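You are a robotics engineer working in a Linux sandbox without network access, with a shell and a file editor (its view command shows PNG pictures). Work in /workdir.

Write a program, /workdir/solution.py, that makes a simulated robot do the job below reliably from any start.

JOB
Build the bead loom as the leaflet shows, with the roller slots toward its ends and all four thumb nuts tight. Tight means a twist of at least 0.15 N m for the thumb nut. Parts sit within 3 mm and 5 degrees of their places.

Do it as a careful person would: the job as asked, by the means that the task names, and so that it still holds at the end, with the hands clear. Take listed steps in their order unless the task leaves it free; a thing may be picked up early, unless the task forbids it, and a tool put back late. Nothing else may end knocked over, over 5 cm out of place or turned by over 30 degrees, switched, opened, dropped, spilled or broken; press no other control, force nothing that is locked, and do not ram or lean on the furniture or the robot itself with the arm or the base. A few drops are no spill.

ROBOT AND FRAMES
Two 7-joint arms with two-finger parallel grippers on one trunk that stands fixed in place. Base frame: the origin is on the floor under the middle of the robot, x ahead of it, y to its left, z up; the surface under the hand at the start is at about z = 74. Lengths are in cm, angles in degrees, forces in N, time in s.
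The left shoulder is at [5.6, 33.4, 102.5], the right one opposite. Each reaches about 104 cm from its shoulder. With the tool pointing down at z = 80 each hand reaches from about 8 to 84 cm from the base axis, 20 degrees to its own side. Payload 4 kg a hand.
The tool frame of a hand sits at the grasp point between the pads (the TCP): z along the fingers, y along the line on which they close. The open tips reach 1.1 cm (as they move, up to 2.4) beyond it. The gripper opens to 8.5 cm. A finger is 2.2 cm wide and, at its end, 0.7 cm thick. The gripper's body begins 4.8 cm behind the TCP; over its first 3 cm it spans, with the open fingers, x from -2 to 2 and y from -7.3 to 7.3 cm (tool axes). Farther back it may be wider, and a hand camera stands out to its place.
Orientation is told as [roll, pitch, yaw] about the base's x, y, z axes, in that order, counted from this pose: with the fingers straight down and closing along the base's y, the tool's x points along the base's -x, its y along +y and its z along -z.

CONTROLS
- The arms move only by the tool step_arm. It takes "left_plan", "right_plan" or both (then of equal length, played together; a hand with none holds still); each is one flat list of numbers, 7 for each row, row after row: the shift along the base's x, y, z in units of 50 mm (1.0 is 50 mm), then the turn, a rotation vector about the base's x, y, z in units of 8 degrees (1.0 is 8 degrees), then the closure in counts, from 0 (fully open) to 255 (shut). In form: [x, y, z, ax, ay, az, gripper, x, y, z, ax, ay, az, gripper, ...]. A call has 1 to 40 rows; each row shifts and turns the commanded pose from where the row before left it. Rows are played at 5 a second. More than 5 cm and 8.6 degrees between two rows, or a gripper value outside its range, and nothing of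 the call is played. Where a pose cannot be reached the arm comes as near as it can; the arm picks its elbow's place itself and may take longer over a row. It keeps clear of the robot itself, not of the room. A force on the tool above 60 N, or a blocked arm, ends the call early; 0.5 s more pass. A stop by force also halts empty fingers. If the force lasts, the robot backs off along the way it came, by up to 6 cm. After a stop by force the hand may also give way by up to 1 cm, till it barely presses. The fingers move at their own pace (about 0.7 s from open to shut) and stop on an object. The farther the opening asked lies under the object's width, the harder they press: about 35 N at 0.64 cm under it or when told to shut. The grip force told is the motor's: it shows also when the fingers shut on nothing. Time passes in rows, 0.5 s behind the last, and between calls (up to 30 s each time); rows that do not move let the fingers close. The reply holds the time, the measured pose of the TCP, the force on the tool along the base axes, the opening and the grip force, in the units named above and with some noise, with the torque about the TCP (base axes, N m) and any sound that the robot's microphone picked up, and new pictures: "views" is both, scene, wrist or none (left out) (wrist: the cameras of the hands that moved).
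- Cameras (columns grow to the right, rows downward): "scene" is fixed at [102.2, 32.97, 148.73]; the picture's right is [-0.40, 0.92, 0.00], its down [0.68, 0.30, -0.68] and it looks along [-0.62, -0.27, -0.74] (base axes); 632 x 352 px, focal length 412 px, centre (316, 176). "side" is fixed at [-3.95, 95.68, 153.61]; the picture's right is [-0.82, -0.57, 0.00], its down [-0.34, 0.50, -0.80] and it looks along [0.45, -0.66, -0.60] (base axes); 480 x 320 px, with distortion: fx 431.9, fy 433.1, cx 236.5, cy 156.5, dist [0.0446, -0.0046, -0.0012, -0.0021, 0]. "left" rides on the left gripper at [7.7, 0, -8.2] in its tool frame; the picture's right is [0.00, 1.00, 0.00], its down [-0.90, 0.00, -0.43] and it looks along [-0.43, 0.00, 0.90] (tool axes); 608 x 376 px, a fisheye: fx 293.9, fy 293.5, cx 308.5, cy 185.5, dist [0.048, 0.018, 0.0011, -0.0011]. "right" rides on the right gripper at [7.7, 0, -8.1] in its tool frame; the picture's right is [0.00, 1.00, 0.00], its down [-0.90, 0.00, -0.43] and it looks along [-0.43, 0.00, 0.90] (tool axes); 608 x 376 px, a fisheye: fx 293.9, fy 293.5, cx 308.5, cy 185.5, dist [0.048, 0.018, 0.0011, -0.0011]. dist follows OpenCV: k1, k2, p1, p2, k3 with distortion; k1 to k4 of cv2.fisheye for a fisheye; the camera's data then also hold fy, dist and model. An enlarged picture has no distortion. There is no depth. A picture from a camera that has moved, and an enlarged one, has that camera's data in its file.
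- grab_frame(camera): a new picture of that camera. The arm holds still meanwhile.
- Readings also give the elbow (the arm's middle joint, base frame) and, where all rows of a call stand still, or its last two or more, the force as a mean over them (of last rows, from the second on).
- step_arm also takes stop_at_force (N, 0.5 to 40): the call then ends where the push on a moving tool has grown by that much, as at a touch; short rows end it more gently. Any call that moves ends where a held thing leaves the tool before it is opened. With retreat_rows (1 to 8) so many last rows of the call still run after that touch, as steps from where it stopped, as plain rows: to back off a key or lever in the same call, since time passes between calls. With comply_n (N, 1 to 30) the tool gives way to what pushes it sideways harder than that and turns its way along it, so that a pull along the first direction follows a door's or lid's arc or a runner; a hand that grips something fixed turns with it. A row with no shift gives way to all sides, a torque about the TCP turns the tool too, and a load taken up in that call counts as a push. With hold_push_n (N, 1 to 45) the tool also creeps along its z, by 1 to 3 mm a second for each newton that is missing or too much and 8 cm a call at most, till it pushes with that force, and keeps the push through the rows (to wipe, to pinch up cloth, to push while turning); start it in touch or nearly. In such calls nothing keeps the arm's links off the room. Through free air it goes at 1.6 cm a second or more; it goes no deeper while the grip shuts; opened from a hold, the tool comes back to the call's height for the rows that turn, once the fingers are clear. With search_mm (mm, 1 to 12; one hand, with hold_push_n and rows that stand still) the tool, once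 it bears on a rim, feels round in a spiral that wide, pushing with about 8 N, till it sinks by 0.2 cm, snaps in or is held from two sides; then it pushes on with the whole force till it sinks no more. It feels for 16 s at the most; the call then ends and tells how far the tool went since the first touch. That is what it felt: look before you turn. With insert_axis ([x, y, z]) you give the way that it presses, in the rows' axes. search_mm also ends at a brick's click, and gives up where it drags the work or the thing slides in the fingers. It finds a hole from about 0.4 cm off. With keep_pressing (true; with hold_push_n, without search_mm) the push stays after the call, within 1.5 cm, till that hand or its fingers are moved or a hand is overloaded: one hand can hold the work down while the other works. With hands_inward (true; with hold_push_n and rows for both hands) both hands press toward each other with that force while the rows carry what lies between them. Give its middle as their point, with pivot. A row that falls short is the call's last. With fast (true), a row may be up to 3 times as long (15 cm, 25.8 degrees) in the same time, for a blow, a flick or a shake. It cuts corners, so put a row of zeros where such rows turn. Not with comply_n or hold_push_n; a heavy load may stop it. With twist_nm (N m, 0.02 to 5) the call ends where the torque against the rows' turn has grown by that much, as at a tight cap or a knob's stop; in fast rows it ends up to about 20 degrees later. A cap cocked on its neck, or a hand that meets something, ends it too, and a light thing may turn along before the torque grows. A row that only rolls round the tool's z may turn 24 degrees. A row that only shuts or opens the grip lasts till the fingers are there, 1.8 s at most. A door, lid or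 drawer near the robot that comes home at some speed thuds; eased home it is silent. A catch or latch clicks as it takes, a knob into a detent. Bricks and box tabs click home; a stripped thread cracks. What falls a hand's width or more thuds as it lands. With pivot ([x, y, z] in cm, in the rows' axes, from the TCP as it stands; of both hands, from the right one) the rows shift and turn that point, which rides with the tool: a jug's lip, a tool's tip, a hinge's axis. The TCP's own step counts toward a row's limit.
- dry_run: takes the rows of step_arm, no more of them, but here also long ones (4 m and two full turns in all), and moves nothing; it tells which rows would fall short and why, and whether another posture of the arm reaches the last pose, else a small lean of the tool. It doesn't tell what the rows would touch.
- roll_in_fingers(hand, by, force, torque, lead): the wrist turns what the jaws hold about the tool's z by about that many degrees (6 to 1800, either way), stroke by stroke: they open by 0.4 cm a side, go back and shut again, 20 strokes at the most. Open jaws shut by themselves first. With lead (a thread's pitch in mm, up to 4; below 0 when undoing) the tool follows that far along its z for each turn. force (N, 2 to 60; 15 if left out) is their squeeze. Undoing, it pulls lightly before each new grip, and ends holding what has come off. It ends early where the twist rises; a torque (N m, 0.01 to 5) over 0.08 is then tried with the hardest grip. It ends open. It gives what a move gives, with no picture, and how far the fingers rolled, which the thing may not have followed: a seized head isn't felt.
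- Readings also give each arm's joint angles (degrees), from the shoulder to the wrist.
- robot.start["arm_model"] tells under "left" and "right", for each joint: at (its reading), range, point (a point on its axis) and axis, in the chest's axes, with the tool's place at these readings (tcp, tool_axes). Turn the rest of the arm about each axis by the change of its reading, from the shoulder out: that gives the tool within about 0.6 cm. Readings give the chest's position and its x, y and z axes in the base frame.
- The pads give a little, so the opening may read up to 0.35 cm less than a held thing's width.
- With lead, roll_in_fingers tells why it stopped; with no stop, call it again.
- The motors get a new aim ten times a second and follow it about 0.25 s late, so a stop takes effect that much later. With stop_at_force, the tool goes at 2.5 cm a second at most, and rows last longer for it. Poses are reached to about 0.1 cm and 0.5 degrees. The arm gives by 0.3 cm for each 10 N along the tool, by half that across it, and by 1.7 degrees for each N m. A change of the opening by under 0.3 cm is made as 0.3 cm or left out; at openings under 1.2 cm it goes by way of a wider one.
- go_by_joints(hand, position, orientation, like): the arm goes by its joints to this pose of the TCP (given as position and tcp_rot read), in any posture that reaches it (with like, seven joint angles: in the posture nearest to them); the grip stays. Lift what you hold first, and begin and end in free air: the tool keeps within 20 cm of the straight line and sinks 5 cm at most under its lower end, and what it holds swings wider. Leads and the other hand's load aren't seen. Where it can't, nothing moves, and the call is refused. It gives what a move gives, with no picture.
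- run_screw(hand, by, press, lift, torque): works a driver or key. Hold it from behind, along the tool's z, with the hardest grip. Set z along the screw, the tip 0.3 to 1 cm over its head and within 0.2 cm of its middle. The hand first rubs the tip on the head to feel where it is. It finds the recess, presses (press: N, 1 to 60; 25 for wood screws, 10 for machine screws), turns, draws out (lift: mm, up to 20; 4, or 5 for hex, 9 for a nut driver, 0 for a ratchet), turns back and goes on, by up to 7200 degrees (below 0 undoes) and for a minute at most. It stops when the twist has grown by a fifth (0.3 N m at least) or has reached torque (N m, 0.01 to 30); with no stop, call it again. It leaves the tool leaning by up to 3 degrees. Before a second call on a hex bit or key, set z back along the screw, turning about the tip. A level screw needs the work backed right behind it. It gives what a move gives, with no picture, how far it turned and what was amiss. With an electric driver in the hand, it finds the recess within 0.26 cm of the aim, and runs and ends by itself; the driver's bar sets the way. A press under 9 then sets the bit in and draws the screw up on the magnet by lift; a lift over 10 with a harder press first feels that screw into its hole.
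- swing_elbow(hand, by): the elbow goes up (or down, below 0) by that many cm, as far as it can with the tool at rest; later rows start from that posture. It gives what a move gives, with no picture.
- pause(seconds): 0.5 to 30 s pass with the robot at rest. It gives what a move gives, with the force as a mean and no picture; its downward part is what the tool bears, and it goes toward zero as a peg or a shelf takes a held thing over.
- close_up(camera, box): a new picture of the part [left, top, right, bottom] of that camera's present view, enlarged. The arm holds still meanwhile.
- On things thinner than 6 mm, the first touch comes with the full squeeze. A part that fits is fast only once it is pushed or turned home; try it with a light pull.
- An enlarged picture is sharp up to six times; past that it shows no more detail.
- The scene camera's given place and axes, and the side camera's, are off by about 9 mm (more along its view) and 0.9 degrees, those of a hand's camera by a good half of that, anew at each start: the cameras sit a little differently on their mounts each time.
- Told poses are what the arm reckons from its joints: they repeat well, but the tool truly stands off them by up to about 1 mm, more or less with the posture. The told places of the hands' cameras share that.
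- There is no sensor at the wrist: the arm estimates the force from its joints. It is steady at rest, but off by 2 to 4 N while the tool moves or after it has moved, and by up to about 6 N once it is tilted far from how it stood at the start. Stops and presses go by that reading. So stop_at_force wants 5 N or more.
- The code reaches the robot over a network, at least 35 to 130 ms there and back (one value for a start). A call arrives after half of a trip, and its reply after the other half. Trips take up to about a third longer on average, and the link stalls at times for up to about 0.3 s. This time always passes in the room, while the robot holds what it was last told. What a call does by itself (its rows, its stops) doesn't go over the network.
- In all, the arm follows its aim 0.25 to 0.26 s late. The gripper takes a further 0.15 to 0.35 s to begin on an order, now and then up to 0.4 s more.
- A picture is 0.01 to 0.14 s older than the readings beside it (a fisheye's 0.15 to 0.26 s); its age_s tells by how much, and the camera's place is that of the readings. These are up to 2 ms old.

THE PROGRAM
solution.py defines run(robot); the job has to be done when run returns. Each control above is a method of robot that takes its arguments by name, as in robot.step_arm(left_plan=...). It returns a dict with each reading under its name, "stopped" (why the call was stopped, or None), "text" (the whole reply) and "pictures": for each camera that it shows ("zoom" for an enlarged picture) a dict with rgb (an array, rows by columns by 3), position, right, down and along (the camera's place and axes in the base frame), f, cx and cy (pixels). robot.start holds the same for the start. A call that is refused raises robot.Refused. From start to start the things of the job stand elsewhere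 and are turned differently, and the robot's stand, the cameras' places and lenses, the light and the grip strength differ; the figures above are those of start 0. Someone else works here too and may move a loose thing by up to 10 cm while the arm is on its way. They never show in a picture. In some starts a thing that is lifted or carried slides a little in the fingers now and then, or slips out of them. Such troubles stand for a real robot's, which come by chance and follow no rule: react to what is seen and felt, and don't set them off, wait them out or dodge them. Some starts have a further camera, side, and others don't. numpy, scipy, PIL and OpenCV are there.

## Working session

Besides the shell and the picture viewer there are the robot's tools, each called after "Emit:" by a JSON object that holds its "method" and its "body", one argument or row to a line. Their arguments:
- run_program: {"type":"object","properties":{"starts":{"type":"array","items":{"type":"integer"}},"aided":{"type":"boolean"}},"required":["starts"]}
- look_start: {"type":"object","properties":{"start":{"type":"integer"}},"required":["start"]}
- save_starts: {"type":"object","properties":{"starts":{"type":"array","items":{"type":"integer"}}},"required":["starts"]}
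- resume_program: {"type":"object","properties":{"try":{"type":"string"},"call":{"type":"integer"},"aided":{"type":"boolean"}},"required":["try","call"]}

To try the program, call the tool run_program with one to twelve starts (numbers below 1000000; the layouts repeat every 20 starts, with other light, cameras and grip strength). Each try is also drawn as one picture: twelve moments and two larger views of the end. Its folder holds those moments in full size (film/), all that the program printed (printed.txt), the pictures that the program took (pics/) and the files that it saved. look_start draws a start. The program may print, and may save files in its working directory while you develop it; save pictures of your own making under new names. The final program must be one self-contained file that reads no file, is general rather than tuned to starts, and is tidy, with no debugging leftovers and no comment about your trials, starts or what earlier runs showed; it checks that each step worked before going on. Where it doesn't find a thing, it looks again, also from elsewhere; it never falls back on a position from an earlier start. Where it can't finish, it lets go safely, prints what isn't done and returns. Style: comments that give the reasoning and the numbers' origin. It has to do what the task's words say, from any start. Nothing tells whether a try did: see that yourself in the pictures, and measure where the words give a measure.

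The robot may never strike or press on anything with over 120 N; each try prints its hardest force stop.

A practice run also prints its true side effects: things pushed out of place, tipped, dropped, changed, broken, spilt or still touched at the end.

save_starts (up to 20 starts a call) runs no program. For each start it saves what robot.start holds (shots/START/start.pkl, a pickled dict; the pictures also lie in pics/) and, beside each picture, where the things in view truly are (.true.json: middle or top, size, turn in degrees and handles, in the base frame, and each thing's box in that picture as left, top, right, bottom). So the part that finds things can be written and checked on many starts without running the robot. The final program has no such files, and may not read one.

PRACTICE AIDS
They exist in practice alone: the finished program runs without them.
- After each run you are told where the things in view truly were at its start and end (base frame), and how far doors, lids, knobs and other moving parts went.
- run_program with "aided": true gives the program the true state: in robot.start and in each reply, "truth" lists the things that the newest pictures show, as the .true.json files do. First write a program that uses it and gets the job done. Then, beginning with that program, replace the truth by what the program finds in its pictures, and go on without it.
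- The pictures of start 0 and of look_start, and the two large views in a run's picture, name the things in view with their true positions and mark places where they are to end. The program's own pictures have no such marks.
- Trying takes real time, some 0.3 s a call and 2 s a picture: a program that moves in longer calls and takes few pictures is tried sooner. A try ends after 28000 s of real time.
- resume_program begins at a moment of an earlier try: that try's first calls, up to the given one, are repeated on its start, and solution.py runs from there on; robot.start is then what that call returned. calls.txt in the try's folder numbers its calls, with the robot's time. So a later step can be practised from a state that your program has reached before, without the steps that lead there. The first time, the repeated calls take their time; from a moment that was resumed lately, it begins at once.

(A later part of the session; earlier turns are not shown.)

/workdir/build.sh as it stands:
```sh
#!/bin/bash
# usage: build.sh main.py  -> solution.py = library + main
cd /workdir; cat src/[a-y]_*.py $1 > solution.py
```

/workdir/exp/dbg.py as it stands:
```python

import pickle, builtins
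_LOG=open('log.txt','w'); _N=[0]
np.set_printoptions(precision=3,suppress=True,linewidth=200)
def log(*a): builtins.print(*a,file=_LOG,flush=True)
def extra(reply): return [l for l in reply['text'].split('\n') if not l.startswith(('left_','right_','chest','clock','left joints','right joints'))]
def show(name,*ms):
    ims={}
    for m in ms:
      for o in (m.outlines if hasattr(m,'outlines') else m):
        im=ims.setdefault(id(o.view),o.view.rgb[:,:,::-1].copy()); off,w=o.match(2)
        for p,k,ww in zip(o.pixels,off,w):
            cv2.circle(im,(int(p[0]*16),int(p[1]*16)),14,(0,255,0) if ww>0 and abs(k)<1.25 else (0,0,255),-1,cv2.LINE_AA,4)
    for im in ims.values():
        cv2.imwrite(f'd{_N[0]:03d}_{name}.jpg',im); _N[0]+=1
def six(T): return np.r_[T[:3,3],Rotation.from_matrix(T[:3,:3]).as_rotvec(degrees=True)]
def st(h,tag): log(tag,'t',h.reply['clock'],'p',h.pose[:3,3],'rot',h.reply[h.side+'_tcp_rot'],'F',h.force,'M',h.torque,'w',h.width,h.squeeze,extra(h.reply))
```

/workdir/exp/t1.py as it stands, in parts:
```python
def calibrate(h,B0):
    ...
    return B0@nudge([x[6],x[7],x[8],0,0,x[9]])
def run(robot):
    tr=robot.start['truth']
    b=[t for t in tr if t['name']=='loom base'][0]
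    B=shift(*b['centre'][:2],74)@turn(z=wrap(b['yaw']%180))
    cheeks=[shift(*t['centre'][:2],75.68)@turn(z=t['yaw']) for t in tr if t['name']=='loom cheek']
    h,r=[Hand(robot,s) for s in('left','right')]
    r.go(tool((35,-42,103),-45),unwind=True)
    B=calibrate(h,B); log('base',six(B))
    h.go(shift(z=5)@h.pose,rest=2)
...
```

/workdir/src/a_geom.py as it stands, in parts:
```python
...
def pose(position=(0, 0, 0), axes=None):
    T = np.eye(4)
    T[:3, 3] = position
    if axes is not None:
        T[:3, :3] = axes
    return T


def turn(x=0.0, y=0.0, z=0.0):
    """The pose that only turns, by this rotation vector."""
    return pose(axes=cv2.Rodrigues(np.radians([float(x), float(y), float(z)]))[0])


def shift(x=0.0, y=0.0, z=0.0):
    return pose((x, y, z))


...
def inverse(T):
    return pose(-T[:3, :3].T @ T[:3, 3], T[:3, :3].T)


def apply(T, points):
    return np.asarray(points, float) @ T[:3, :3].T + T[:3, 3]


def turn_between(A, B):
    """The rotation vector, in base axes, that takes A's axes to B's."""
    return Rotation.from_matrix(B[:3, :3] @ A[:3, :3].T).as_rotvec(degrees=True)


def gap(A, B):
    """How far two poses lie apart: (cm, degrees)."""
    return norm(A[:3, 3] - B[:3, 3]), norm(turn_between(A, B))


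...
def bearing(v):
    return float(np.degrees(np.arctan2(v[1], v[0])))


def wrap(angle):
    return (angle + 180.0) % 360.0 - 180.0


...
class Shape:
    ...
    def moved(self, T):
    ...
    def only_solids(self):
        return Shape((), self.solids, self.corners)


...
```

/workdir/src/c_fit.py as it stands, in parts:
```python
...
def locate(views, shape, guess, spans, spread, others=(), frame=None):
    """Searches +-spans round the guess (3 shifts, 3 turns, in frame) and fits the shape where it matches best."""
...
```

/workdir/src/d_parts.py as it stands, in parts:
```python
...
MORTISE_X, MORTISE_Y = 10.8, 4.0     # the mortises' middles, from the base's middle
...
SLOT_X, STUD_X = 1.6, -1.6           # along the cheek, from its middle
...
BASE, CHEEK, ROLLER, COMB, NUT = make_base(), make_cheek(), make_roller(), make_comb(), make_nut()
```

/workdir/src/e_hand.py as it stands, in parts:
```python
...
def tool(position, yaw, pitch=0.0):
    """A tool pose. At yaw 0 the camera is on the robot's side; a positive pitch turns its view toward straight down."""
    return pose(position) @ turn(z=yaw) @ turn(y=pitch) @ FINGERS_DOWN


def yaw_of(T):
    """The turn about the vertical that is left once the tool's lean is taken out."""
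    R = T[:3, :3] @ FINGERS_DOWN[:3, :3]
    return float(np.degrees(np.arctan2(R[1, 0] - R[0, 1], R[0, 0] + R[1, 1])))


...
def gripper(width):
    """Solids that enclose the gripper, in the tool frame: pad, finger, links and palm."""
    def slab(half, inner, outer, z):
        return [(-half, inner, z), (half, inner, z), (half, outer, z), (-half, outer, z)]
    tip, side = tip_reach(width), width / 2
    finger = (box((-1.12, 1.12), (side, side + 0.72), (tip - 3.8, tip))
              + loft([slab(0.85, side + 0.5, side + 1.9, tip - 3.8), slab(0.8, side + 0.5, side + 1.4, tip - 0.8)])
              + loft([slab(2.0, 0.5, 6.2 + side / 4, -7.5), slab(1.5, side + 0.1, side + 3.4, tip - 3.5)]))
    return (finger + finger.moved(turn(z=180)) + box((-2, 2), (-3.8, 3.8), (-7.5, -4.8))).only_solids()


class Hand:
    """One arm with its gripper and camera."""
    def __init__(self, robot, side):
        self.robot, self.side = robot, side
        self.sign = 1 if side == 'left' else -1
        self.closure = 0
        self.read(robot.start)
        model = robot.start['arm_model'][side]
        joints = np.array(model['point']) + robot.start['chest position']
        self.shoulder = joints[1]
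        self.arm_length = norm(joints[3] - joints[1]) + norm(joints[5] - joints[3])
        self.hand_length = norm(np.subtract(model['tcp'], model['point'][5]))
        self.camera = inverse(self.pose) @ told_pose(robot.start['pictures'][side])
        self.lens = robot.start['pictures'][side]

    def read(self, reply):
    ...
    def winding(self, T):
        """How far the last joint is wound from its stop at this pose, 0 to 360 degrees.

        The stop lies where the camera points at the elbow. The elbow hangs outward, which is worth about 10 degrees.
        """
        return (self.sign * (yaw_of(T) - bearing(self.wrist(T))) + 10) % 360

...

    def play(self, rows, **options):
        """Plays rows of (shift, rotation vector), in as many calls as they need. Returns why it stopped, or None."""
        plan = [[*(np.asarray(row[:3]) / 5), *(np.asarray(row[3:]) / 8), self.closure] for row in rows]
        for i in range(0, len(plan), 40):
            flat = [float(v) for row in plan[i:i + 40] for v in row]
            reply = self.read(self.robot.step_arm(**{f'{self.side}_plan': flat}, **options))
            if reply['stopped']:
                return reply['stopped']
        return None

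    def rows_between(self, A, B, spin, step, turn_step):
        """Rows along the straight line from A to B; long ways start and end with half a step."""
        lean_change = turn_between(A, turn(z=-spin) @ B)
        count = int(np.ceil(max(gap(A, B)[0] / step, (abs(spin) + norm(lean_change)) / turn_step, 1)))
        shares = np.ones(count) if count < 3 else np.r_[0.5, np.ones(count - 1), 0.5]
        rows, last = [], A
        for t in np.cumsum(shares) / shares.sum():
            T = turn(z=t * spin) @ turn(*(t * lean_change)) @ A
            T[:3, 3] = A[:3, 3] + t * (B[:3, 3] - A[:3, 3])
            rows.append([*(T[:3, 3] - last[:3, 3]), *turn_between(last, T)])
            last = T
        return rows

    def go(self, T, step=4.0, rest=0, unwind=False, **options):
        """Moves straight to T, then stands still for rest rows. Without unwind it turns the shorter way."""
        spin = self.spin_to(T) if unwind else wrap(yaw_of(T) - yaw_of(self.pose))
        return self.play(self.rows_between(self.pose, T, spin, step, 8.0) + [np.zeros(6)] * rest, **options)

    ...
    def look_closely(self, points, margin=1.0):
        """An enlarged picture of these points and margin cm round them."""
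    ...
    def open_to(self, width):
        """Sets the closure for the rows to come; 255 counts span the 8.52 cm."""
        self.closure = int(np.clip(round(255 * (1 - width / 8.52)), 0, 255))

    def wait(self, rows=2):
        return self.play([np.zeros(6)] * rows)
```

View /workdir/tmp/m.png

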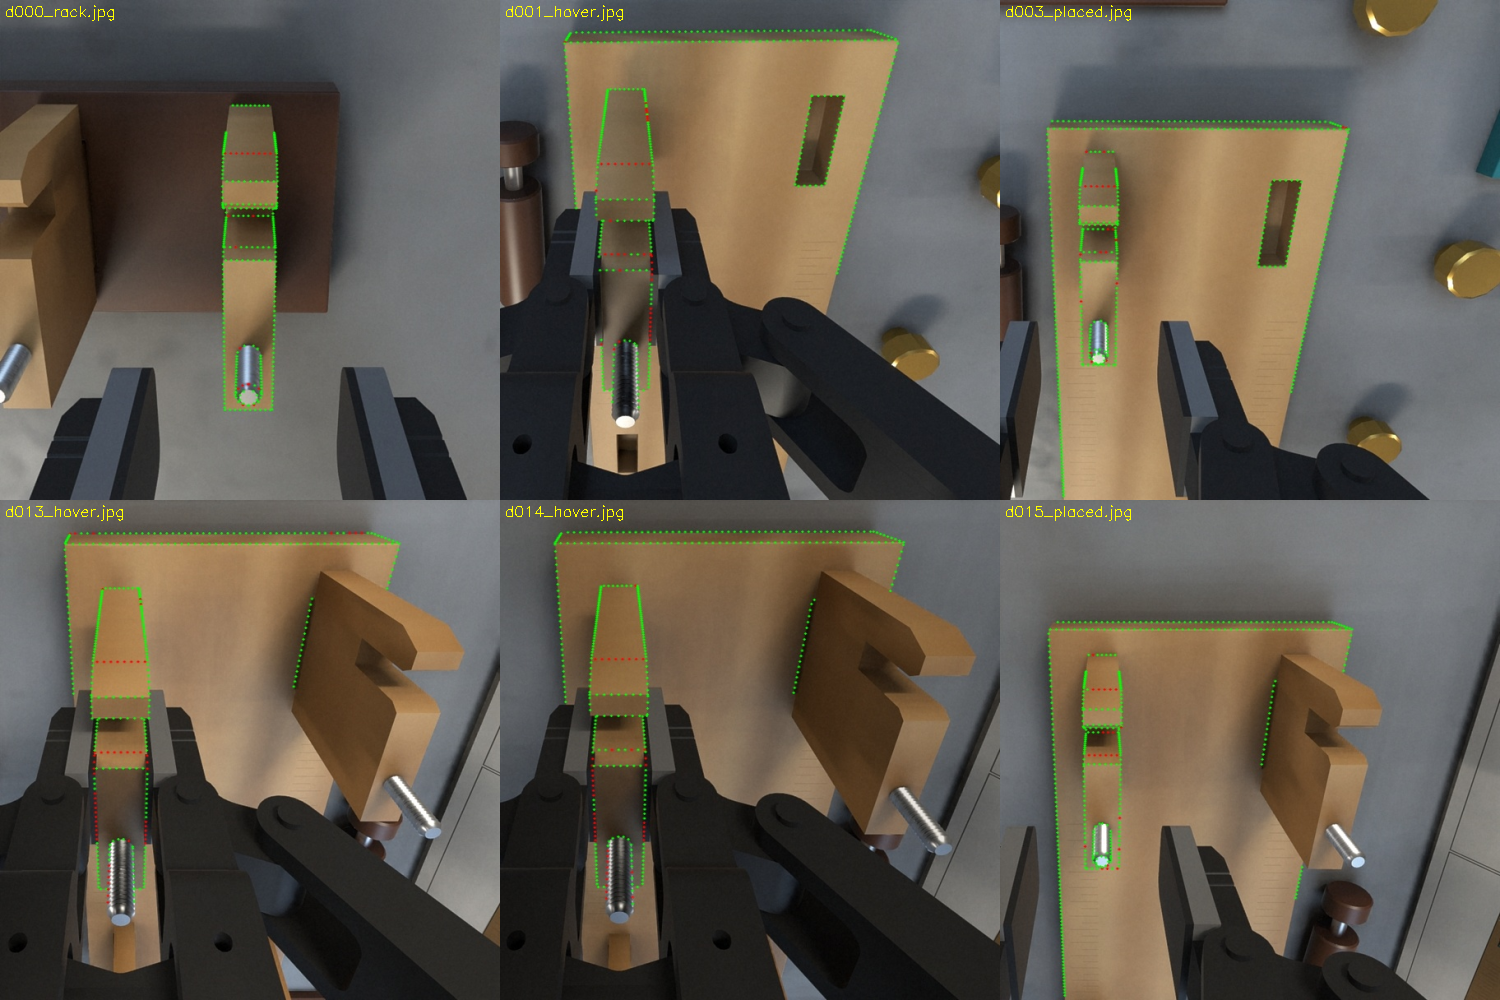

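```bash
cd /workdir; python3 - <<'E'
s=open('src/e_hand.py').read()
s=s.replace("        self.read(robot.start)\n","        self.read(robot.start)\n        self.aim = self.pose\n")
a=s.index("    def play("); b=s.index("    def rows_between")
s=s[:a]+'''    def play(self, rows, **options):
        """Plays rows of (shift, rotation vector), in as many calls as they need. Returns why it stopped, or None.

        Rows add to the commanded pose, which is not told, so it is counted along in aim. Joint friction keeps the
        tool up to 0.1 cm and 0.5 degrees off it, now this way and now that; so aim only leans toward the readings,
        and takes them over where the two have plainly parted.
        """
        for i in range(0, len(rows), 40):
            part = np.array(rows[i:i + 40], float)
            plan = np.c_[part / [5, 5, 5, 8, 8, 8], np.full(len(part), self.closure)]
            reply = self.read(self.robot.step_arm(**{f'{self.side}_plan': plan.ravel().tolist()}, **options))
            for row in part:
                self.aim = pose(self.aim[:3, 3] + row[:3], (turn(*row[3:]) @ self.aim)[:3, :3])
            off, angle = gap(self.aim, self.pose)
            if reply['stopped'] or off > 0.25 and abs(self.force[2]) < 4 or off > 1.2 or angle > 1.5:
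                self.aim = self.pose
            elif np.abs(part).sum() > 2 and abs(self.force[2]) < 4:
                self.aim = pose(0.75 * self.aim[:3, 3] + 0.25 * self.pose[:3, 3],
                                (turn(*(0.25 * turn_between(self.aim, self.pose))) @ self.aim)[:3, :3])
            if reply['stopped']:
                return reply['stopped']
        return None

'''+s[b:]
s=s.replace("else wrap(yaw_of(T) - yaw_of(self.pose))","else wrap(yaw_of(T) - yaw_of(self.aim))").replace("self.rows_between(self.pose, T,","self.rows_between(self.aim, T,")
s=s.replace("(-7.5, -4.8))).only_solids()","(-7.5, -5.4))).only_solids()")
open('src/e_hand.py','w').write(s)
s=open('exp/t1.py').read()
s=s[:s.index('def run(')]+'''
def pick(h,shape,Tc,grip,opening,spans,name):
    opts=[Tc@grip,Tc@turn(z=180)@grip] if name!='cheek' else [Tc@grip]
    k=int(np.argmin([abs(h.winding(G)-90)+(300 if h.winding(G)<15 else 0) for G in opts]))
    if k: Tc=Tc@turn(z=180)
    G=Tc@grip
    h.open_to(opening); T=G.copy(); T[2,3]=93
    h.go(T,unwind=True); h.go(shift(z=7)@G,rest=1)
    v=h.look_closely(apply(Tc,shape.corners),2)
    m=locate([v],shape,Tc,spans,[.5,.5,.03,.3,.3,5]); show(name,m); log(name,six(m.pose),m.share,m.count)
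    G=pose(m.pose[:3,3])@turn(z=bearing(m.pose[:3,0]))@grip
    h.go(shift(z=3)@G); h.go(G,stop_at_force=8,rest=1); st(h,'at grasp')
    h.closure=255; h.wait(3); st(h,'shut')
    h.go(shift(z=2)@h.aim,step=1); T=h.aim.copy(); T[2,3]=93; h.go(T,step=3)
    return inverse(grip)
def hover(h,shape,held,B,seat,ASM,up,name,sym):
    if sym:
        opts=[seat,seat@turn(z=180)] if sym==2 else [seat@turn(z=a) for a in range(0,360,30)]
        seat=min(opts,key=lambda s:abs(h.winding(B@s@inverse(held))-(60 if sym==2 else 100))+(300 if h.winding(B@s@inverse(held))<15 else 0))
    H=B@seat@shift(z=up+1)@inverse(held); T=H.copy(); T[2,3]=93
    h.go(T,unwind=True,step=3); h.go(H,step=2,rest=1); mx=np.sign(seat[0,3])
    for k in range(2):
        v=h.look_closely(np.vstack([apply(h.pose@held,shape.corners),apply(B,[(mx*15,6.2,2),(mx*15,-6.2,2),(mx*7,6.2,2),(mx*7,-6.2,2)])]),.5)
        m=locate([v],shape,h.pose@held,[.3,0,.3,0,2,0],[.3,.05,.3,.5,3,.5],frame=h.pose); d=inverse(h.pose@held)@m.pose; held=inverse(h.pose)@m.pose
        mb=locate([v],ASM,B,[.3,.3,0,0,0,1],[.3,.3,.1,.1,.1,1],shape.moved(m.pose).solids); show('hover',m,mb)
        log('held',six(d),m.share,m.count,'base',six(inverse(B)@mb.pose),mb.share,mb.count); B=mb.pose
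        H=B@seat@shift(z=up+.4-.4*k)@inverse(held); h.go(H,rest=1); log('err',six(inverse(B@seat)@h.pose@held))
    return B,held,seat
def run(robot):
    tr=robot.start['truth']
    b=[t for t in tr if t['name']=='loom base'][0]
    B=shift(*b['centre'][:2],74)@turn(z=wrap(b['yaw']%180))
    def things(n,z,dy): return [shift(*t['centre'][:2],t['centre'][2]+z)@turn(z=t['yaw']+dy) for t in tr if t['name']==n]
    h,r=[Hand(robot,s) for s in('left','right')]
    def park(h):
        T=h.aim.copy(); T[2,3]=98; h.go(T); h.go(tool((35,42*h.sign,103),45*h.sign),unwind=True)
    park(r); B=calibrate(h,B)
    ASM=BASE
    for (mx,my),Tc in zip([(-1,-1),(-1,1),(1,-1),(1,1)],things('loom cheek',-3.25,0)):
        seat=shift(mx*MORTISE_X,my*MORTISE_Y,2.05)@turn(z=0 if mx>0 else 180)
        held=pick(h,CHEEK,Tc,tool((0,0,5.0),180),3.2,[.5,.5,0,0,0,2],'cheek')
        B,held,seat=hover(h,CHEEK,held,B,seat,ASM,1.6,'cheek',0)
        h.go(B@seat@shift(z=-.5)@inverse(held),step=.3,stop_at_force=10); st(h,'down'); log('err',six(inverse(B@seat)@h.pose@held))
        h.open_to(3.2); h.wait(2); st(h,'open'); h.go(shift(z=8)@h.aim,step=2); ASM=ASM+CHEEK.moved(seat)
    park(h); B=calibrate(r,B); hl=h; h=r
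    for mx,Tc in zip((1,-1),things('warp roller',-.03,90)):
        seat=shift(mx*(MORTISE_X+SLOT_X),0,2.05+3.6+.4)@turn(z=90)
        held=pick(h,ROLLER,Tc,tool((0,0,1.6),180),3.6,[.5,.5,0,0,0,2],'roller')
        B,held,seat=hover(h,ROLLER,held,B,seat,ASM,3.5,'roller',2)
        h.go(B@seat@shift(z=-.5)@inverse(held),step=.3,stop_at_force=8); st(h,'down'); log('err',six(inverse(B@seat)@h.pose@held))
        h.open_to(3.4); h.wait(2); st(h,'open'); h.go(shift(z=8)@h.aim,step=2); ASM=ASM+ROLLER.moved(seat)
    for mx,Tc in zip((1,-1),things('warp comb',-.9,90)):
        seat=shift(mx*(MORTISE_X+STUD_X),0,8.05)@turn(z=90)
        held=pick(h,COMB,Tc,tool((0,0,2.5),180),3.4,[.5,.5,0,0,0,2],'comb')
        B,held,seat=hover(h,COMB,held,B,seat,ASM,2.3,'comb',2)
        h.go(B@seat@shift(z=-.5)@inverse(held),step=.3,stop_at_force=8); st(h,'down'); log('err',six(inverse(B@seat)@h.pose@held))
        h.open_to(3.0); h.wait(2); st(h,'open'); h.go(shift(z=8)@h.aim,step=2); ASM=ASM+COMB.moved(seat)
    for k,((mx,my),Tc) in enumerate(zip([(-1,-1),(-1,1),(1,-1),(1,1)],things('thumb nut',-1,15))):
        seat=shift(mx*(MORTISE_X+STUD_X),my*MORTISE_Y,8.05+1.1)
        held=pick(h,NUT,Tc@turn(z=-15),turn(z=15)@tool((0,0,3.25),180),4,[.5,.5,0,0,0,0],'nut')
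        B,held,seat=hover(h,NUT,held,B,seat,ASM,1.3,'nut',12)
        h.go(B@seat@shift(z=0)@inverse(held),step=.2,stop_at_force=6); st(h,'down'); log('err',six(inverse(B@seat)@h.pose@held))
        if k<2:
          for i in range(8):
            h.read(robot.roll_in_fingers(hand=h.side,by=[360,720][k],force=15,lead=1.0,torque=0.25)); h.aim=h.pose; st(h,'roll'); log('err',six(inverse(B@seat)@h.pose@held))
            v=h.look_closely(apply(B@seat,NUT.corners),2)
            m=locate([v],NUT,B@seat@shift(z=.4),[0,0,.6,0,0,15],[.1,.1,.3,2,2,10]); show('roll',m); log('nut',six(inverse(B@seat)@m.pose),m.share)
            if 'twist' in str(extra(h.reply)) and i>3: break
        else:
          for i in range(9):
            h.closure=255; h.wait(1)
            h.play([np.array([0,0,0,0,0,-8.*(1 if i else -1)])]*(0 if i else 4)+[np.zeros(6)])
            h.play([np.array([0,0,0,0,0,-8.])]*12,hold_push_n=5,twist_nm=.25); st(h,'stroke'); log('err',six(inverse(B@seat)@h.pose@held))
            h.open_to(3.4); h.wait(2); h.play([np.array([0,0,0,0,0,8.])]*12)
            v=h.look_closely(apply(B@seat,NUT.corners),2)
            m=locate([v],NUT,B@seat@shift(z=.4),[0,0,.6,0,0,15],[.1,.1,.3,2,2,10]); show('roll',m); log('nut',six(inverse(B@seat)@m.pose),m.share)
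        h.open_to(3.6); h.wait(2); h.go(shift(z=8)@h.aim,step=2)
    park(h)
'''
open('exp/t2.py','w').write(s)
E
./build.sh "exp/dbg.py exp/t2.py"
```

```text
(no output)
```

Emit:
{"method": "run_program", "body": {
  "starts": [3],
  "aided": true
}}

```text
start 3: the program ran to its end; ended at 5700 s after 5246 calls; force stops 0; side effects: loom nut3 is still touched; picture: runs/008_start3/film.png
truly, at the start (base frame, cm): loom base middle [46.5, 4.0, 75.0], turned -90.0 degrees; loom cheek middle [35.7, 33.4, 79.0], turned -86.0 degrees; loom cheek middle [41.3, 33.7, 79.0], turned -86.0 degrees; loom cheek middle [46.9, 34.1, 79.0], turned -86.0 degrees; loom cheek middle [52.5, 34.5, 79.0], turned -86.0 degrees; warp roller middle [55.7, -1.1, 75.2], turned -3.0 degrees; warp comb middle [31.8, -14.0, 74.9], turned -3.0 degrees; warp roller middle [48.2, -37.2, 75.2], turned -106.0 degrees; warp comb middle [33.2, -31.8, 74.9], turned 156.0 degrees; thumb nut middle [39.4, -15.8, 75.0], turned -101.0 degrees; thumb nut middle [34.5, 6.9, 75.0], turned 61.0 degrees; thumb nut middle [32.7, -4.4, 75.0], turned 37.0 degrees; thumb nut middle [26.8, -3.5, 75.0], turned -145.0 degrees; roller rest middle [52.0, -21.5, 74.5], turned -90.0 degrees; leaflet middle [69.7, 12.9, 87.3], turned -89.0 degrees; cheek rack middle [44.1, 33.9, 74.8], turned -86.0 degrees
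truly, at the end (base frame, cm): loom base middle [43.9, 2.1, 75.0], turned -82.0 degrees; loom cheek middle [49.3, -8.0, 79.3], turned -82.0 degrees; loom cheek middle [41.4, -9.1, 79.3], turned -82.0 degrees; loom cheek middle [46.4, 13.4, 79.3], turned 98.0 degrees; loom cheek middle [38.5, 12.3, 79.3], turned 98.0 degrees; warp roller middle [42.3, 14.4, 80.0], turned 98.0 degrees; warp comb middle [42.7, 11.4, 82.9], turned 98.0 degrees; warp roller middle [45.6, -10.0, 80.0], turned -82.0 degrees; warp comb middle [31.7, -24.3, 74.9], turned 155.0 degrees; thumb nut middle [49.1, -6.4, 84.3], turned -171.0 degrees; thumb nut middle [33.9, 12.1, 75.4], turned -105.0 degrees; thumb nut middle [56.8, 20.9, 75.0], turned -61.0 degrees; thumb nut middle [6.6, -28.9, 180.8], turned -14.0 degrees; cheek rack middle [44.1, 33.9, 74.8], turned -86.0 degrees
```

```bash
cd /workdir/runs/008_start3; sed -n '/^roller/,$p' log.txt | grep -v "^at grasp\|^open" | cut -c1-400 | head -90
```

```text
roller [55.674 -1.131 75.193 -0.208  0.191 87.231] 0.8487899899482727 486
shut t 158.5 p [55.66 -1.11 76.76] rot [0.0, 0.1, -92.7] F [ 0.45 -0.02  0.25] M [-0.04 -0.06  0.24] w 2.41 33.0 []
held [-0.068 -0.002  0.145 -0.085 -0.051 -0.309] 0.7714547514915466 538 base [ 0.033  0.029 -0.002  0.345 -0.026 -0.069] 0.9293633699417114 356
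err [ 0.029 -0.008  3.916  0.104 -0.112  0.039]
held [-0.004  0.001 -0.003 -0.069  0.028 -0.007] 0.7916566133499146 538 base [-0.021 -0.034 -0.007  0.077  0.03   0.102] 0.9188848733901978 361
err [ 0.029 -0.023  3.477  0.005 -0.007 -0.07 ]
down t 173.0 p [46.51 16.28 81.56] rot [-0.2, 0.1, 0.1] F [-0.9 -1.3 -0.5] M [ 0.16 -0.04  0.2 ] w 2.41 33.0 ["stopped in row 15 (right hand): the force on the tool changed by as much as was asked; the commanded pose now lies on the row's line, as far along as the tool got"]
err [-0.017 -0.055  0.077  0.005 -0.007 -0.07 ]
roller [ 48.235 -37.178  75.219  -0.249   0.03  164.243] 0.8875066041946411 486
shut t 186.3 p [ 48.23 -37.21  76.86] rot [0.1, 0.0, -15.8] F [ 1.   -0.85 -1.45] M [ 0.03 -0.01  0.16] w 2.37 32.7 []
held [-0.014  0.005  0.015 -0.045 -0.166  0.057] 0.7869532704353333 545 base [-0.052  0.03   0.008  0.077 -0.03   0.051] 0.9035628437995911 363
err [-0.04   0.041  3.879 -0.057 -0.073  0.151]
held [-0.    -0.001  0.001 -0.069  0.02  -0.019] 0.8186108469963074 538 base [ 0.031 -0.02  -0.006  0.002 -0.053 -0.045] 0.92059326171875 361
err [-0.042  0.053  3.518 -0.073 -0.051  0.177]
down t 200.7 p [46.47 -8.65 81.67] rot [0.0, 0.1, 0.0] F [-0.8  0.  -0.1] M [-0.1  -0.05  0.23] w 2.37 33.4 ["stopped in row 15 (right hand): the force on the tool changed by as much as was asked; the commanded pose now lies on the row's line, as far along as the tool got"]
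err [ 0.017  0.045  0.057 -0.073 -0.051  0.177]
comb [ 31.784 -14.013  73.983   0.021  -0.055  87.462] 0.9955090880393982 246
shut t 213.1 p [ 31.85 -14.05  76.5 ] rot [-0.1, 0.0, -92.3] F [-0.61 -0.04 -1.6 ] M [ 0.08 -0.13  0.13] w 2.0 33.3 []
held [ 0.013 -0.005 -0.178 -0.017  0.42  -0.066] 0.8363636136054993 275 base [ 0.013  0.024  0.022  0.03   0.132 -0.057] 0.659501850605011 550
err [-0.061  0.015  2.678 -0.008  0.045 -0.169]
held [-0.002 -0.001 -0.004 -0.033  0.035  0.008] 0.8462271690368652 280 base [-0.011 -0.009 -0.081  0.034  0.09  -0.012] 0.6552435755729675 555
err [-0.048  0.008  2.299 -0.132  0.114 -0.149]
down t 227.1 p [46.69 13.06 84.65] rot [0.0, 0.2, -0.4] F [-0.1 -1.4  6.1] M [-0.14 -0.14  0.12] w 2.0 32.5 []
err [-0.107 -0.044  0.019 -0.232  0.514 -0.25 ]
comb [ 33.154 -31.731  73.964   0.094  -0.169  66.338] 0.9674796462059021 246
shut t 241.0 p [ 33.22 -31.78  76.44] rot [-0.1, 0.1, -113.3] F [ 0.04 -1.42 -1.67] M [ 0.2  -0.01  0.14] w 0.0 26.4 []
held [ 0.049  0.036  0.59   0.049 -1.105  0.495] 0.37291786074638367 163 base [-0.016 -0.012  0.073 -0.073 -0.008  0.098] 0.7331030368804932 553
err [ 0.014 -0.016  2.701 -0.022 -0.12   0.004]
held [ 0.449  0.001  0.428 -0.088 -4.676  0.159] 0.3602735102176666 170 base [-0.014  0.021  0.017 -0.026  0.08   0.038] 0.7902816534042358 523
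err [-0.033 -0.012  2.258  0.055 -0.125 -0.006]
down t 255.3 p [46.89 -5.33 83.12] rot [-0.3, -5.5, -0.7] F [ 0.2 -1.4 -0.7] M [ 0.04 -0.15  0.27] w 0.0 26.3 []
err [-0.051 -0.024 -0.502  0.055 -0.125 -0.006]
nut [ 39.376 -15.751  74.035   0.046  -0.053  79.514] 0.9675516486167908 339
shut t 267.8 p [ 39.39 -15.77  77.29] rot [0.3, -0.1, -85.5] F [ 0.75 -0.47 -0.34] M [-0.03  0.08  0.17] w 2.6 32.8 []
held [-0.007  0.009 -0.005 -0.074  0.53  -0.002] 0.7810651063919067 169 base [-0.041 -0.006 -0.02   0.091 -0.018 -0.003] 0.6121426820755005 735
err [-0.033  0.041  1.716  0.133 -0.026 -0.222]
held [ 0.008  0.001  0.006  0.075 -0.141  0.031] 0.7444444298744202 180 base [0.025 0.055 0.011 0.074 0.019 0.017] 0.6046873331069946 700
err [-0.037 -0.008  1.28   0.134 -0.146 -0.207]
down t 279.8 p [50.58 -5.41 86.98] rot [-0.3, 0.5, -45.3] F [ 0.2 -0.7 -0.1] M [ 0.09 -0.04  0.19] w 2.6 33.5 ["stopped in row 7 (right hand): the force on the tool changed by as much as was asked; the commanded pose now lies on the row's line, as far along as the tool got"]
err [-0.024 -0.053  0.55   0.012 -0.075 -0.209]
roll t 302.6 p [50.61 -5.24 86.93] rot [-0.2, -0.8, 135.0] F [-0.98 -0.84 -1.06] M [ 0.18 -0.15  0.12] w 3.93 0.0 ['fingers rolled: 360.0', 'strokes: 3']
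err [   0.129   -0.207    0.501    1.995   -0.62  -179.897]
nut [-0.003 -0.024  0.451 -0.561 -0.058  0.051] 0.9172822833061218
roll t 335.9 p [50.47 -5.35 86.86] rot [-0.6, -1.2, 135.0] F [ 1.03 -0.48  0.  ] M [-0.05  0.19  0.26] w 3.93 0.1 ['fingers rolled: 360.0', 'strokes: 4']
err [   0.132   -0.047    0.43     2.764   -1.064 -179.887]
nut [ 0.066  0.018  0.346 -0.489 -0.137  0.427] 0.9138442873954773
roll t 368.9 p [50.5  -5.52 87.  ] rot [-1.4, -1.2, 134.8] F [-0.02 -0.97 -1.12] M [ 0.32 -0.03  0.06] w 3.93 0.0 ['fingers rolled: 360.0', 'strokes: 4']
err [ -0.019  -0.032   0.571  -3.087   2.282 179.843]
nut [ 0.047  0.035  0.245 -0.484 -0.132 -0.596] 0.9210968017578125
roll t 402.1 p [50.51 -5.71 87.2 ] rot [-2.1, -1.1, 134.6] F [ 0.51  0.8  -1.48] M [-0.18 -0.07  0.18] w 3.93 0.0 ['fingers rolled: 360.0', 'strokes: 4']
err [ -0.185   0.016   0.772  -3.211   3.385 179.62 ]
nut [-0.009  0.01   0.149 -0.453 -0.181 -0.775] 0.9438797235488892
roll t 424.3 p [50.51 -6.03 87.67] rot [-2.8, 1.0, -165.3] F [-0.13 -2.24 -0.08] M [ 0.24 -0.03  0.23] w 0.0 27.2 ['fingers rolled: 120.0', 'strokes: 2', 'stopped: the grip shut on nothing']
err [  -0.405    0.186    1.243    1.755   -3.483 -120.131]
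nut [ 0.004  0.056  0.128 -0.674 -0.077  0.521] 0.9754601120948792
roll t 426.5 p [50.52 -6.03 87.67] rot [-2.8, 1.0, -165.3] F [-0.11 -2.12 -1.18] M [ 0.24 -0.02  0.23] w 0.0 26.7 ['fingers rolled: 0.0', 'strokes: 0', 'stopped: the jaws are shut, and hold nothing']
err [  -0.41     0.177    1.243    1.755   -3.483 -120.131]
nut [-0.009  0.046  0.143 -0.602 -0.065  0.61 ] 0.9753086566925049
roll t 428.8 p [50.52 -6.03 87.67] rot [-2.8, 1.0, -165.3] F [-0.1  -2.12 -1.15] M [ 0.25 -0.03  0.23] w 0.0 26.7 ['fingers rolled: 0.0', 'strokes: 0', 'stopped: the jaws are shut, and hold nothing']
err [  -0.41     0.177    1.243    1.755   -3.483 -120.131]
nut [-0.009  0.046  0.146 -0.573 -0.082  0.556] 0.9753086566925049
roll t 431.1 p [50.52 -6.03 87.67] rot [-2.8, 1.0, -165.3] F [-0.08 -2.11 -1.12] M [ 0.24 -0.01  0.23] w 0.0 26.8 ['fingers rolled: 0.0', 'strokes: 0', 'stopped: the jaws are shut, and hold nothing']
err [  -0.41     0.177    1.243    1.755   -3.483 -120.131]
nut [ -0.006   0.047   0.14   -0.58   -0.275 -29.352] 0.9813664555549622
nut [34.535  6.927 74.011 -0.012 -0.039 61.298] 0.9709638953208923 339
shut t 443.3 p [34.48  6.94 77.23] rot [0.1, -0.1, -103.7] F [ 0.17  0.18 -0.06] M [-0.05  0.04  0.29] w 2.6 32.8 []
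held [-0.192 -0.054  0.336  0.672 -2.545 -0.024] 0.0 10 base [ 0.058 -0.077 -0.058 -0.249 -0.185 -0.147] 0.720534086227417 815
err [0.008 0.006 1.703 0.188 0.022 0.069]
held [-0.049 -0.013  0.196  0.715 -2.665 -0.   ] 0.0 0 base [-0.002 -0.081 -0.212 -0.071 -0.021  0.068] 0.8491074442863464 438
err [-0.004  0.004  1.358 -0.014 -0.131 -0.085]
down t 457.1 p [42.26 -5.06 86.15] rot [0.0, -5.3, -45.3] F [ 0.  -1.8  0.2] M [ 0.25 -0.03  0.13] w 0.0 22.8 ["stopped in row 8 (right hand): the force on the tool changed by as much as was asked; the commanded pose now lies on the row's line, as far along as the tool got"]
err [-0.013 -0.095  0.457 -0.014 -0.131 -0.185]
roll t 482.3 p [42.3  -5.03 86.16] rot [4.2, 3.3, -175.3] F [-0.71 -1.71  2.14] M [0.15 0.04 0.08] w 0.0 26.7 ['fingers rolled: 310.0', 'strokes: 2', 'stopped: the grip shut on nothing']
err [   0.348    0.169    0.428  -11.693   -2.987 -129.741]
nut [  0.003   0.035   0.276  -2.212  -1.177 -12.591] 0.11939918249845505
roll t 484.6 p [42.3  -5.03 86.16] rot [4.2, 3.3, -175.3] F [-0.73 -1.64  1.18] M [0.14 0.04 0.07] w 0.0 26.2 ['fingers rolled: 0.0', 'strokes: 0', 'stopped: the jaws are shut, and hold nothing']
err [   0.348    0.169    0.428  -11.693   -2.987 -129.741]
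nut [-0.016  0.024  0.084 -4.767  0.016 11.879] 0.148169606924057
roll t 486.9 p [42.3  -5.03 86.16] rot [4.2, 3.3, -175.3] F [-0.71 -1.64  1.19] M [0.13 0.05 0.07] w 0.0 26.6 ['fingers rolled: 0.0', 'strokes: 0', 'stopped: the jaws are shut, and hold nothing']
err [   0.348    0.169    0.428  -11.693   -2.987 -129.741]
nut [-0.011  0.034  0.046 -4.365  0.424  6.642] 0.13372604548931122
roll t 489.3 p [42.3  -5.03 86.16] rot [4.2, 3.3, -175.3] F [-0.73 -1.65  1.2 ] M [0.13 0.03 0.07] w 0.0 26.6 ['fingers rolled: 0.0', 'strokes: 0', 'stopped: the jaws are shut, and hold nothing']
err [   0.348    0.169    0.428  -11.693   -2.987 -129.741]
nut [-0.017  0.047  0.039 -3.896  0.646  6.884] 0.12767072021961212
roll t 491.6 p [42.3  -5.03 86.16] rot [4.2, 3.3, -175.3] F [-0.71 -1.64  1.22] M [0.13 0.05 0.07] w 0.0 26.3 ['fingers rolled: 0.0', 'strokes: 0', 'stopped: the jaws are shut, and hold nothing']
err [   0.348    0.169    0.428  -11.693   -2.987 -129.741]
nut [  0.057   0.094   0.055  -3.338  -2.442 -17.617] 0.14052952826023102
roll t 493.8 p [42.3  -5.03 86.16] rot [4.2, 3.3, -175.3] F [-0.69 -1.62  1.2 ] M [0.13 0.06 0.07] w 0.0 26.5 ['fingers rolled: 0.0', 'strokes: 0', 'stopped: the jaws are shut, and hold nothing']
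err [   0.348    0.169    0.428  -11.693   -2.987 -129.741]
nut [ 0.024  0.111  0.045 -3.38  -0.767 11.597] 0.1347341388463974
```

```bash
cd /workdir/runs/008_start3; sed -n '/^roller/,$p' log.txt | grep -v "^at grasp\|^open" | cut -c1-200 | sed -n '91,200p' | grep -v "^err\|^nut \[ *-*0" | cut -c1-170 | head -40; grep -B3 -A3 "^at grasp t 23\|^at grasp t 44" log.txt | cut -c1-150; sed -n '225,240p' calls.txt | tr '\n' ';'; rm -rf pics/*[0-9][0-9][0-9][0-9]_*
```

```text
roll t 496.1 p [42.3  -5.03 86.16] rot [4.2, 3.3, -175.3] F [-0.7  -1.6   1.17] M [0.14 0.04 0.07] w 0.0 27.1 ['fingers rolled: 0.0', 'strokes: 0', 'stopped: the jaws are
roll t 498.4 p [42.3  -5.03 86.16] rot [4.2, 3.3, -175.3] F [-0.71 -1.58  1.17] M [0.13 0.05 0.07] w 0.0 27.1 ['fingers rolled: 0.0', 'strokes: 0', 'stopped: the jaws are
nut [32.732 -4.367 74.076 -0.016 -0.024 36.884] 0.9642292857170105 340
shut t 510.0 p [32.7  -4.38 77.33] rot [0.0, 0.0, -128.0] F [ 1.44  0.08 -0.85] M [0.03 0.12 0.2 ] w 2.6 33.0 []
held [ 0.018  0.01  -0.3   -0.113  0.528  0.003] 0.7349397540092468 166 base [-0.091 -0.049 -0.043 -0.015  0.019  0.524] 0.17721357941627502 597
held [-0.006 -0.002 -0.013 -0.    -0.106  0.044] 0.7546761631965637 169 base [-0.096 -0.201 -0.069  0.002  0.036 -0.262] 0.12467385083436966 692
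down t 523.6 p [51.92 15.18 91.11] rot [-0.1, 0.4, -45.1] F [ 0.8 -2.3 -1.9] M [0.28 0.11 0.24] w 2.6 32.7 []
stroke t 530.3 p [51.91 15.22 86.32] rot [-0.2, 0.3, -109.1] F [-0.6 -0.4 -1. ] M [-0.08  0.06  0.25] w 2.6 32.9 []
stroke t 541.0 p [51.99 15.09 83.77] rot [0.0, 0.6, -109.1] F [ 0.6 -2.5  5.2] M [-0.19  0.1   0.16] w 0.0 25.5 []
stroke t 549.1 p [51.91 15.32 83.65] rot [0.2, 0.5, -19.2] F [-0.8 -0.7 -1.1] M [ 0.14 -0.17  0.1 ] w 0.0 23.7 ['stopped in row 3 (right hand): the held thing left the to
stroke t 559.9 p [51.94 15.31 81.8 ] rot [0.6, 0.2, -27.9] F [ 1.1 -0.2  0.5] M [-0.07 -0.07  0.32] w 0.0 24.6 []
stroke t 570.3 p [52.18 15.05 78.57] rot [0.5, 0.7, -27.9] F [ 2.8 -2.8  0.3] M [-0.07  0.28  0.31] w 0.0 25.7 []
stroke t 580.9 p [52.   15.35 76.4 ] rot [0.5, 0.3, -27.8] F [4.4 0.2 3.8] M [0.06 0.21 0.3 ] w 0.0 25.3 []
stroke t 591.4 p [51.83 15.55 76.37] rot [0.9, 0.2, -27.5] F [1.6 1.6 7.2] M [-0.09  0.14  0.19] w 0.0 26.7 []
stroke t 601.7 p [51.87 15.47 76.4 ] rot [0.9, 0.4, -27.3] F [1.1 1.7 2.9] M [-0.02 -0.09  0.16] w 0.0 25.9 []
stroke t 612.0 p [51.96 15.57 76.39] rot [0.8, 0.5, -27.6] F [0.4 2.5 6.1] M [-0.21 -0.07  0.24] w 0.0 25.4 []
nut [  26.838   -3.472   74.068    0.027    0.006 -145.094] 0.9778232574462891 339
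shut t 629.5 p [26.82 -3.45 77.27] rot [0.1, -0.1, 49.9] F [-0.23  0.65 -0.04] M [-0.21 -0.08  0.19] w 2.6 33.1 []
held [ 0.017  0.007  0.037 -0.067  0.226  0.045] 0.7475728392601013 206 base [ 0.    -0.376 -0.     0.001 -0.    -0.815] 0.0 0
held [-0.089 -0.018 -0.061 -0.303  1.042  0.014] 0.8712788820266724 101 base [-0.31   0.308 -0.     0.001  0.003  1.012] 0.0 0
down t 5617.5 p [  0.83 -27.77 206.71] rot [177.9, -2.3, -11.4] F [ 2.5 -1.2 -0.3] M [0.25 0.53 0.77] w 2.6 32.6 ['right hand out of reach, approached as far as the arm c
stroke t 5620.8 p [  0.8 -27.8 206.7] rot [178.2, -2.4, 10.7] F [ 2.3 -2.4 -0.7] M [0.14 0.39 0.81] w 2.6 33.4 ['right hand out of reach, approached as far as the arm can
nut [-1.157e+11 -4.965e+10 -1.049e+13 -1.349e-01 -6.539e-02 -1.397e+01] 0.0
stroke t 5627.2 p [  0.83 -27.78 206.64] rot [178.2, -2.1, 48.5] F [ 2.4 -0.9 -0.1] M [0.32 0.49 0.87] w 3.2 19.3 ['right hand out of reach, approached as far as the arm 
nut [-1.157e+11 -4.965e+10 -1.049e+13 -1.349e-01 -6.539e-02 -1.397e+01] 0.0
stroke t 5634.2 p [  0.85 -27.92 206.57] rot [178.3, -2.1, 79.9] F [ 2.3 -1.5 -0.1] M [0.23 0.47 0.72] w 3.2 19.6 ['right hand out of reach, approached as far as the arm 
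nut [-1.157e+11 -4.965e+10 -1.049e+13 -1.349e-01 -6.539e-02 -1.397e+01] 0.0
stroke t 5641.3 p [  0.89 -27.9  206.51] rot [178.4, -2.1, 111.2] F [ 3.8 -1.   1.2] M [0.37 0.36 0.65] w 3.2 19.8 ['right hand out of reach, approached as far as the arm
nut [-1.157e+11 -4.965e+10 -1.049e+13 -1.349e-01 -6.539e-02 -1.397e+01] 0.0
stroke t 5649.2 p [  0.84 -27.91 206.41] rot [178.0, -2.2, -159.1] F [ 1.1 -1.8 -0.1] M [0.15 0.55 0.79] w 3.2 19.1 ['right hand out of reach, approached as far as the ar
nut [-1.157e+11 -4.965e+10 -1.049e+13 -1.349e-01 -6.539e-02 -1.397e+01] 0.0
stroke t 5656.9 p [  0.84 -27.87 206.59] rot [178.0, -2.1, -72.4] F [ 3.3 -0.6  0.7] M [0.37 0.31 0.76] w 3.2 19.8 ['right hand out of reach, approached as far as the arm
nut [-1.157e+11 -4.965e+10 -1.049e+13 -1.349e-01 -6.539e-02 -1.397e+01] 0.0
stroke t 5664.4 p [  0.89 -27.98 206.72] rot [177.5, -2.4, 14.5] F [ 2.2 -2.2  1. ] M [0.13 0.4  0.76] w 3.2 19.3 ['right hand out of reach, approached as far as the arm 
nut [-1.157e+11 -4.965e+10 -1.049e+13 -1.349e-01 -6.539e-02 -1.397e+01] 0.0
stroke t 5672.1 p [  0.85 -28.01 206.54] rot [177.8, -2.4, 84.1] F [ 2.7 -2.7  0.7] M [0.16 0.25 0.74] w 3.2 19.7 ['right hand out of reach, approached as far as the arm 
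nut [-1.157e+11 -4.965e+10 -1.049e+13 -1.349e-01 -6.539e-02 -1.397e+01] 0.0
stroke t 5678.1 p [  0.7  -28.09 206.48] rot [178.8, -2.2, 100.0] F [ 0.9 -0.2  0.2] M [0.51 0.69 0.71] w 3.2 19.5 ['right hand out of reach, approached as far as the arm
nut [-1.157e+11 -4.965e+10 -1.049e+13 -1.349e-01 -6.539e-02 -1.397e+01] 0.0
err [-0.107 -0.044  0.019 -0.232  0.514 -0.25 ]
open t 228.9 p [46.67 13.05 84.65] rot [0.0, 0.2, -0.3] F [ 0.88  0.23 -0.95] M [-0.13  0.04  0.22] w 3.0 0.1 []
comb [ 33.154 -31.731  73.964   0.094  -0.169  66.338] 0.9674796462059021 246
at grasp t 239.2 p [ 33.23 -31.77  76.44] rot [-0.1, 0.1, -113.3] F [ 0.1 -1.5 -1.6] M [0.21 0.   0.14] w 3.41 0.0 []
shut t 241.0 p [ 33.22 -31.78  76.44] rot [-0.1, 0.1, -113.3] F [ 0.04 -1.42 -1.67] M [ 0.2  -0.01  0.14] w 0.0 26.4 []
held [ 0.049  0.036  0.59   0.049 -1.105  0.495] 0.37291786074638367 163 base [-0.016 -0.012  0.073 -0.073 -0.008  0.098] 0.7331030368804932 553
err [ 0.014 -0.016  2.701 -0.022 -0.12   0.004]
--
err [  -0.41     0.177    1.243    1.755   -3.483 -120.131]
nut [ -0.006   0.047   0.14   -0.58   -0.275 -29.352] 0.9813664555549622
nut [34.535  6.927 74.011 -0.012 -0.039 61.298] 0.9709638953208923 339
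at grasp t 441.5 p [34.48  6.94 77.21] rot [0.1, -0.2, -103.7] F [ 0.2  0.1 -0.4] M [-0.04  0.02  0.3 ] w 4.0 0.0 []
shut t 443.3 p [34.48  6.94 77.23] rot [0.1, -0.1, -103.7] F [ 0.17  0.18 -0.06] M [-0.05  0.04  0.29] w 2.6 32.8 []
held [-0.192 -0.054  0.336  0.672 -2.545 -0.024] 0.0 10 base [ 0.058 -0.077 -0.058 -0.249 -0.185 -0.147] 0.720534086227417 815
err [0.008 0.006 1.703 0.188 0.022 0.069]
225 505.6 s close_up;226 506.5 s step_arm;227 508.5 s step_arm;228 510.0 s step_arm;229 511.0 s step_arm;230 512.8 s step_arm;231 515.8 s step_arm;232 517.3 s step_arm;233 517.4 s close_up;234 519.0 s step_arm;235 519.1 s close_up;236 520.8 s step_arm;237 523.6 s step_arm;238 524.4 s step_arm;239 525.9 s step_arm;240 530.3 s step_arm;
```

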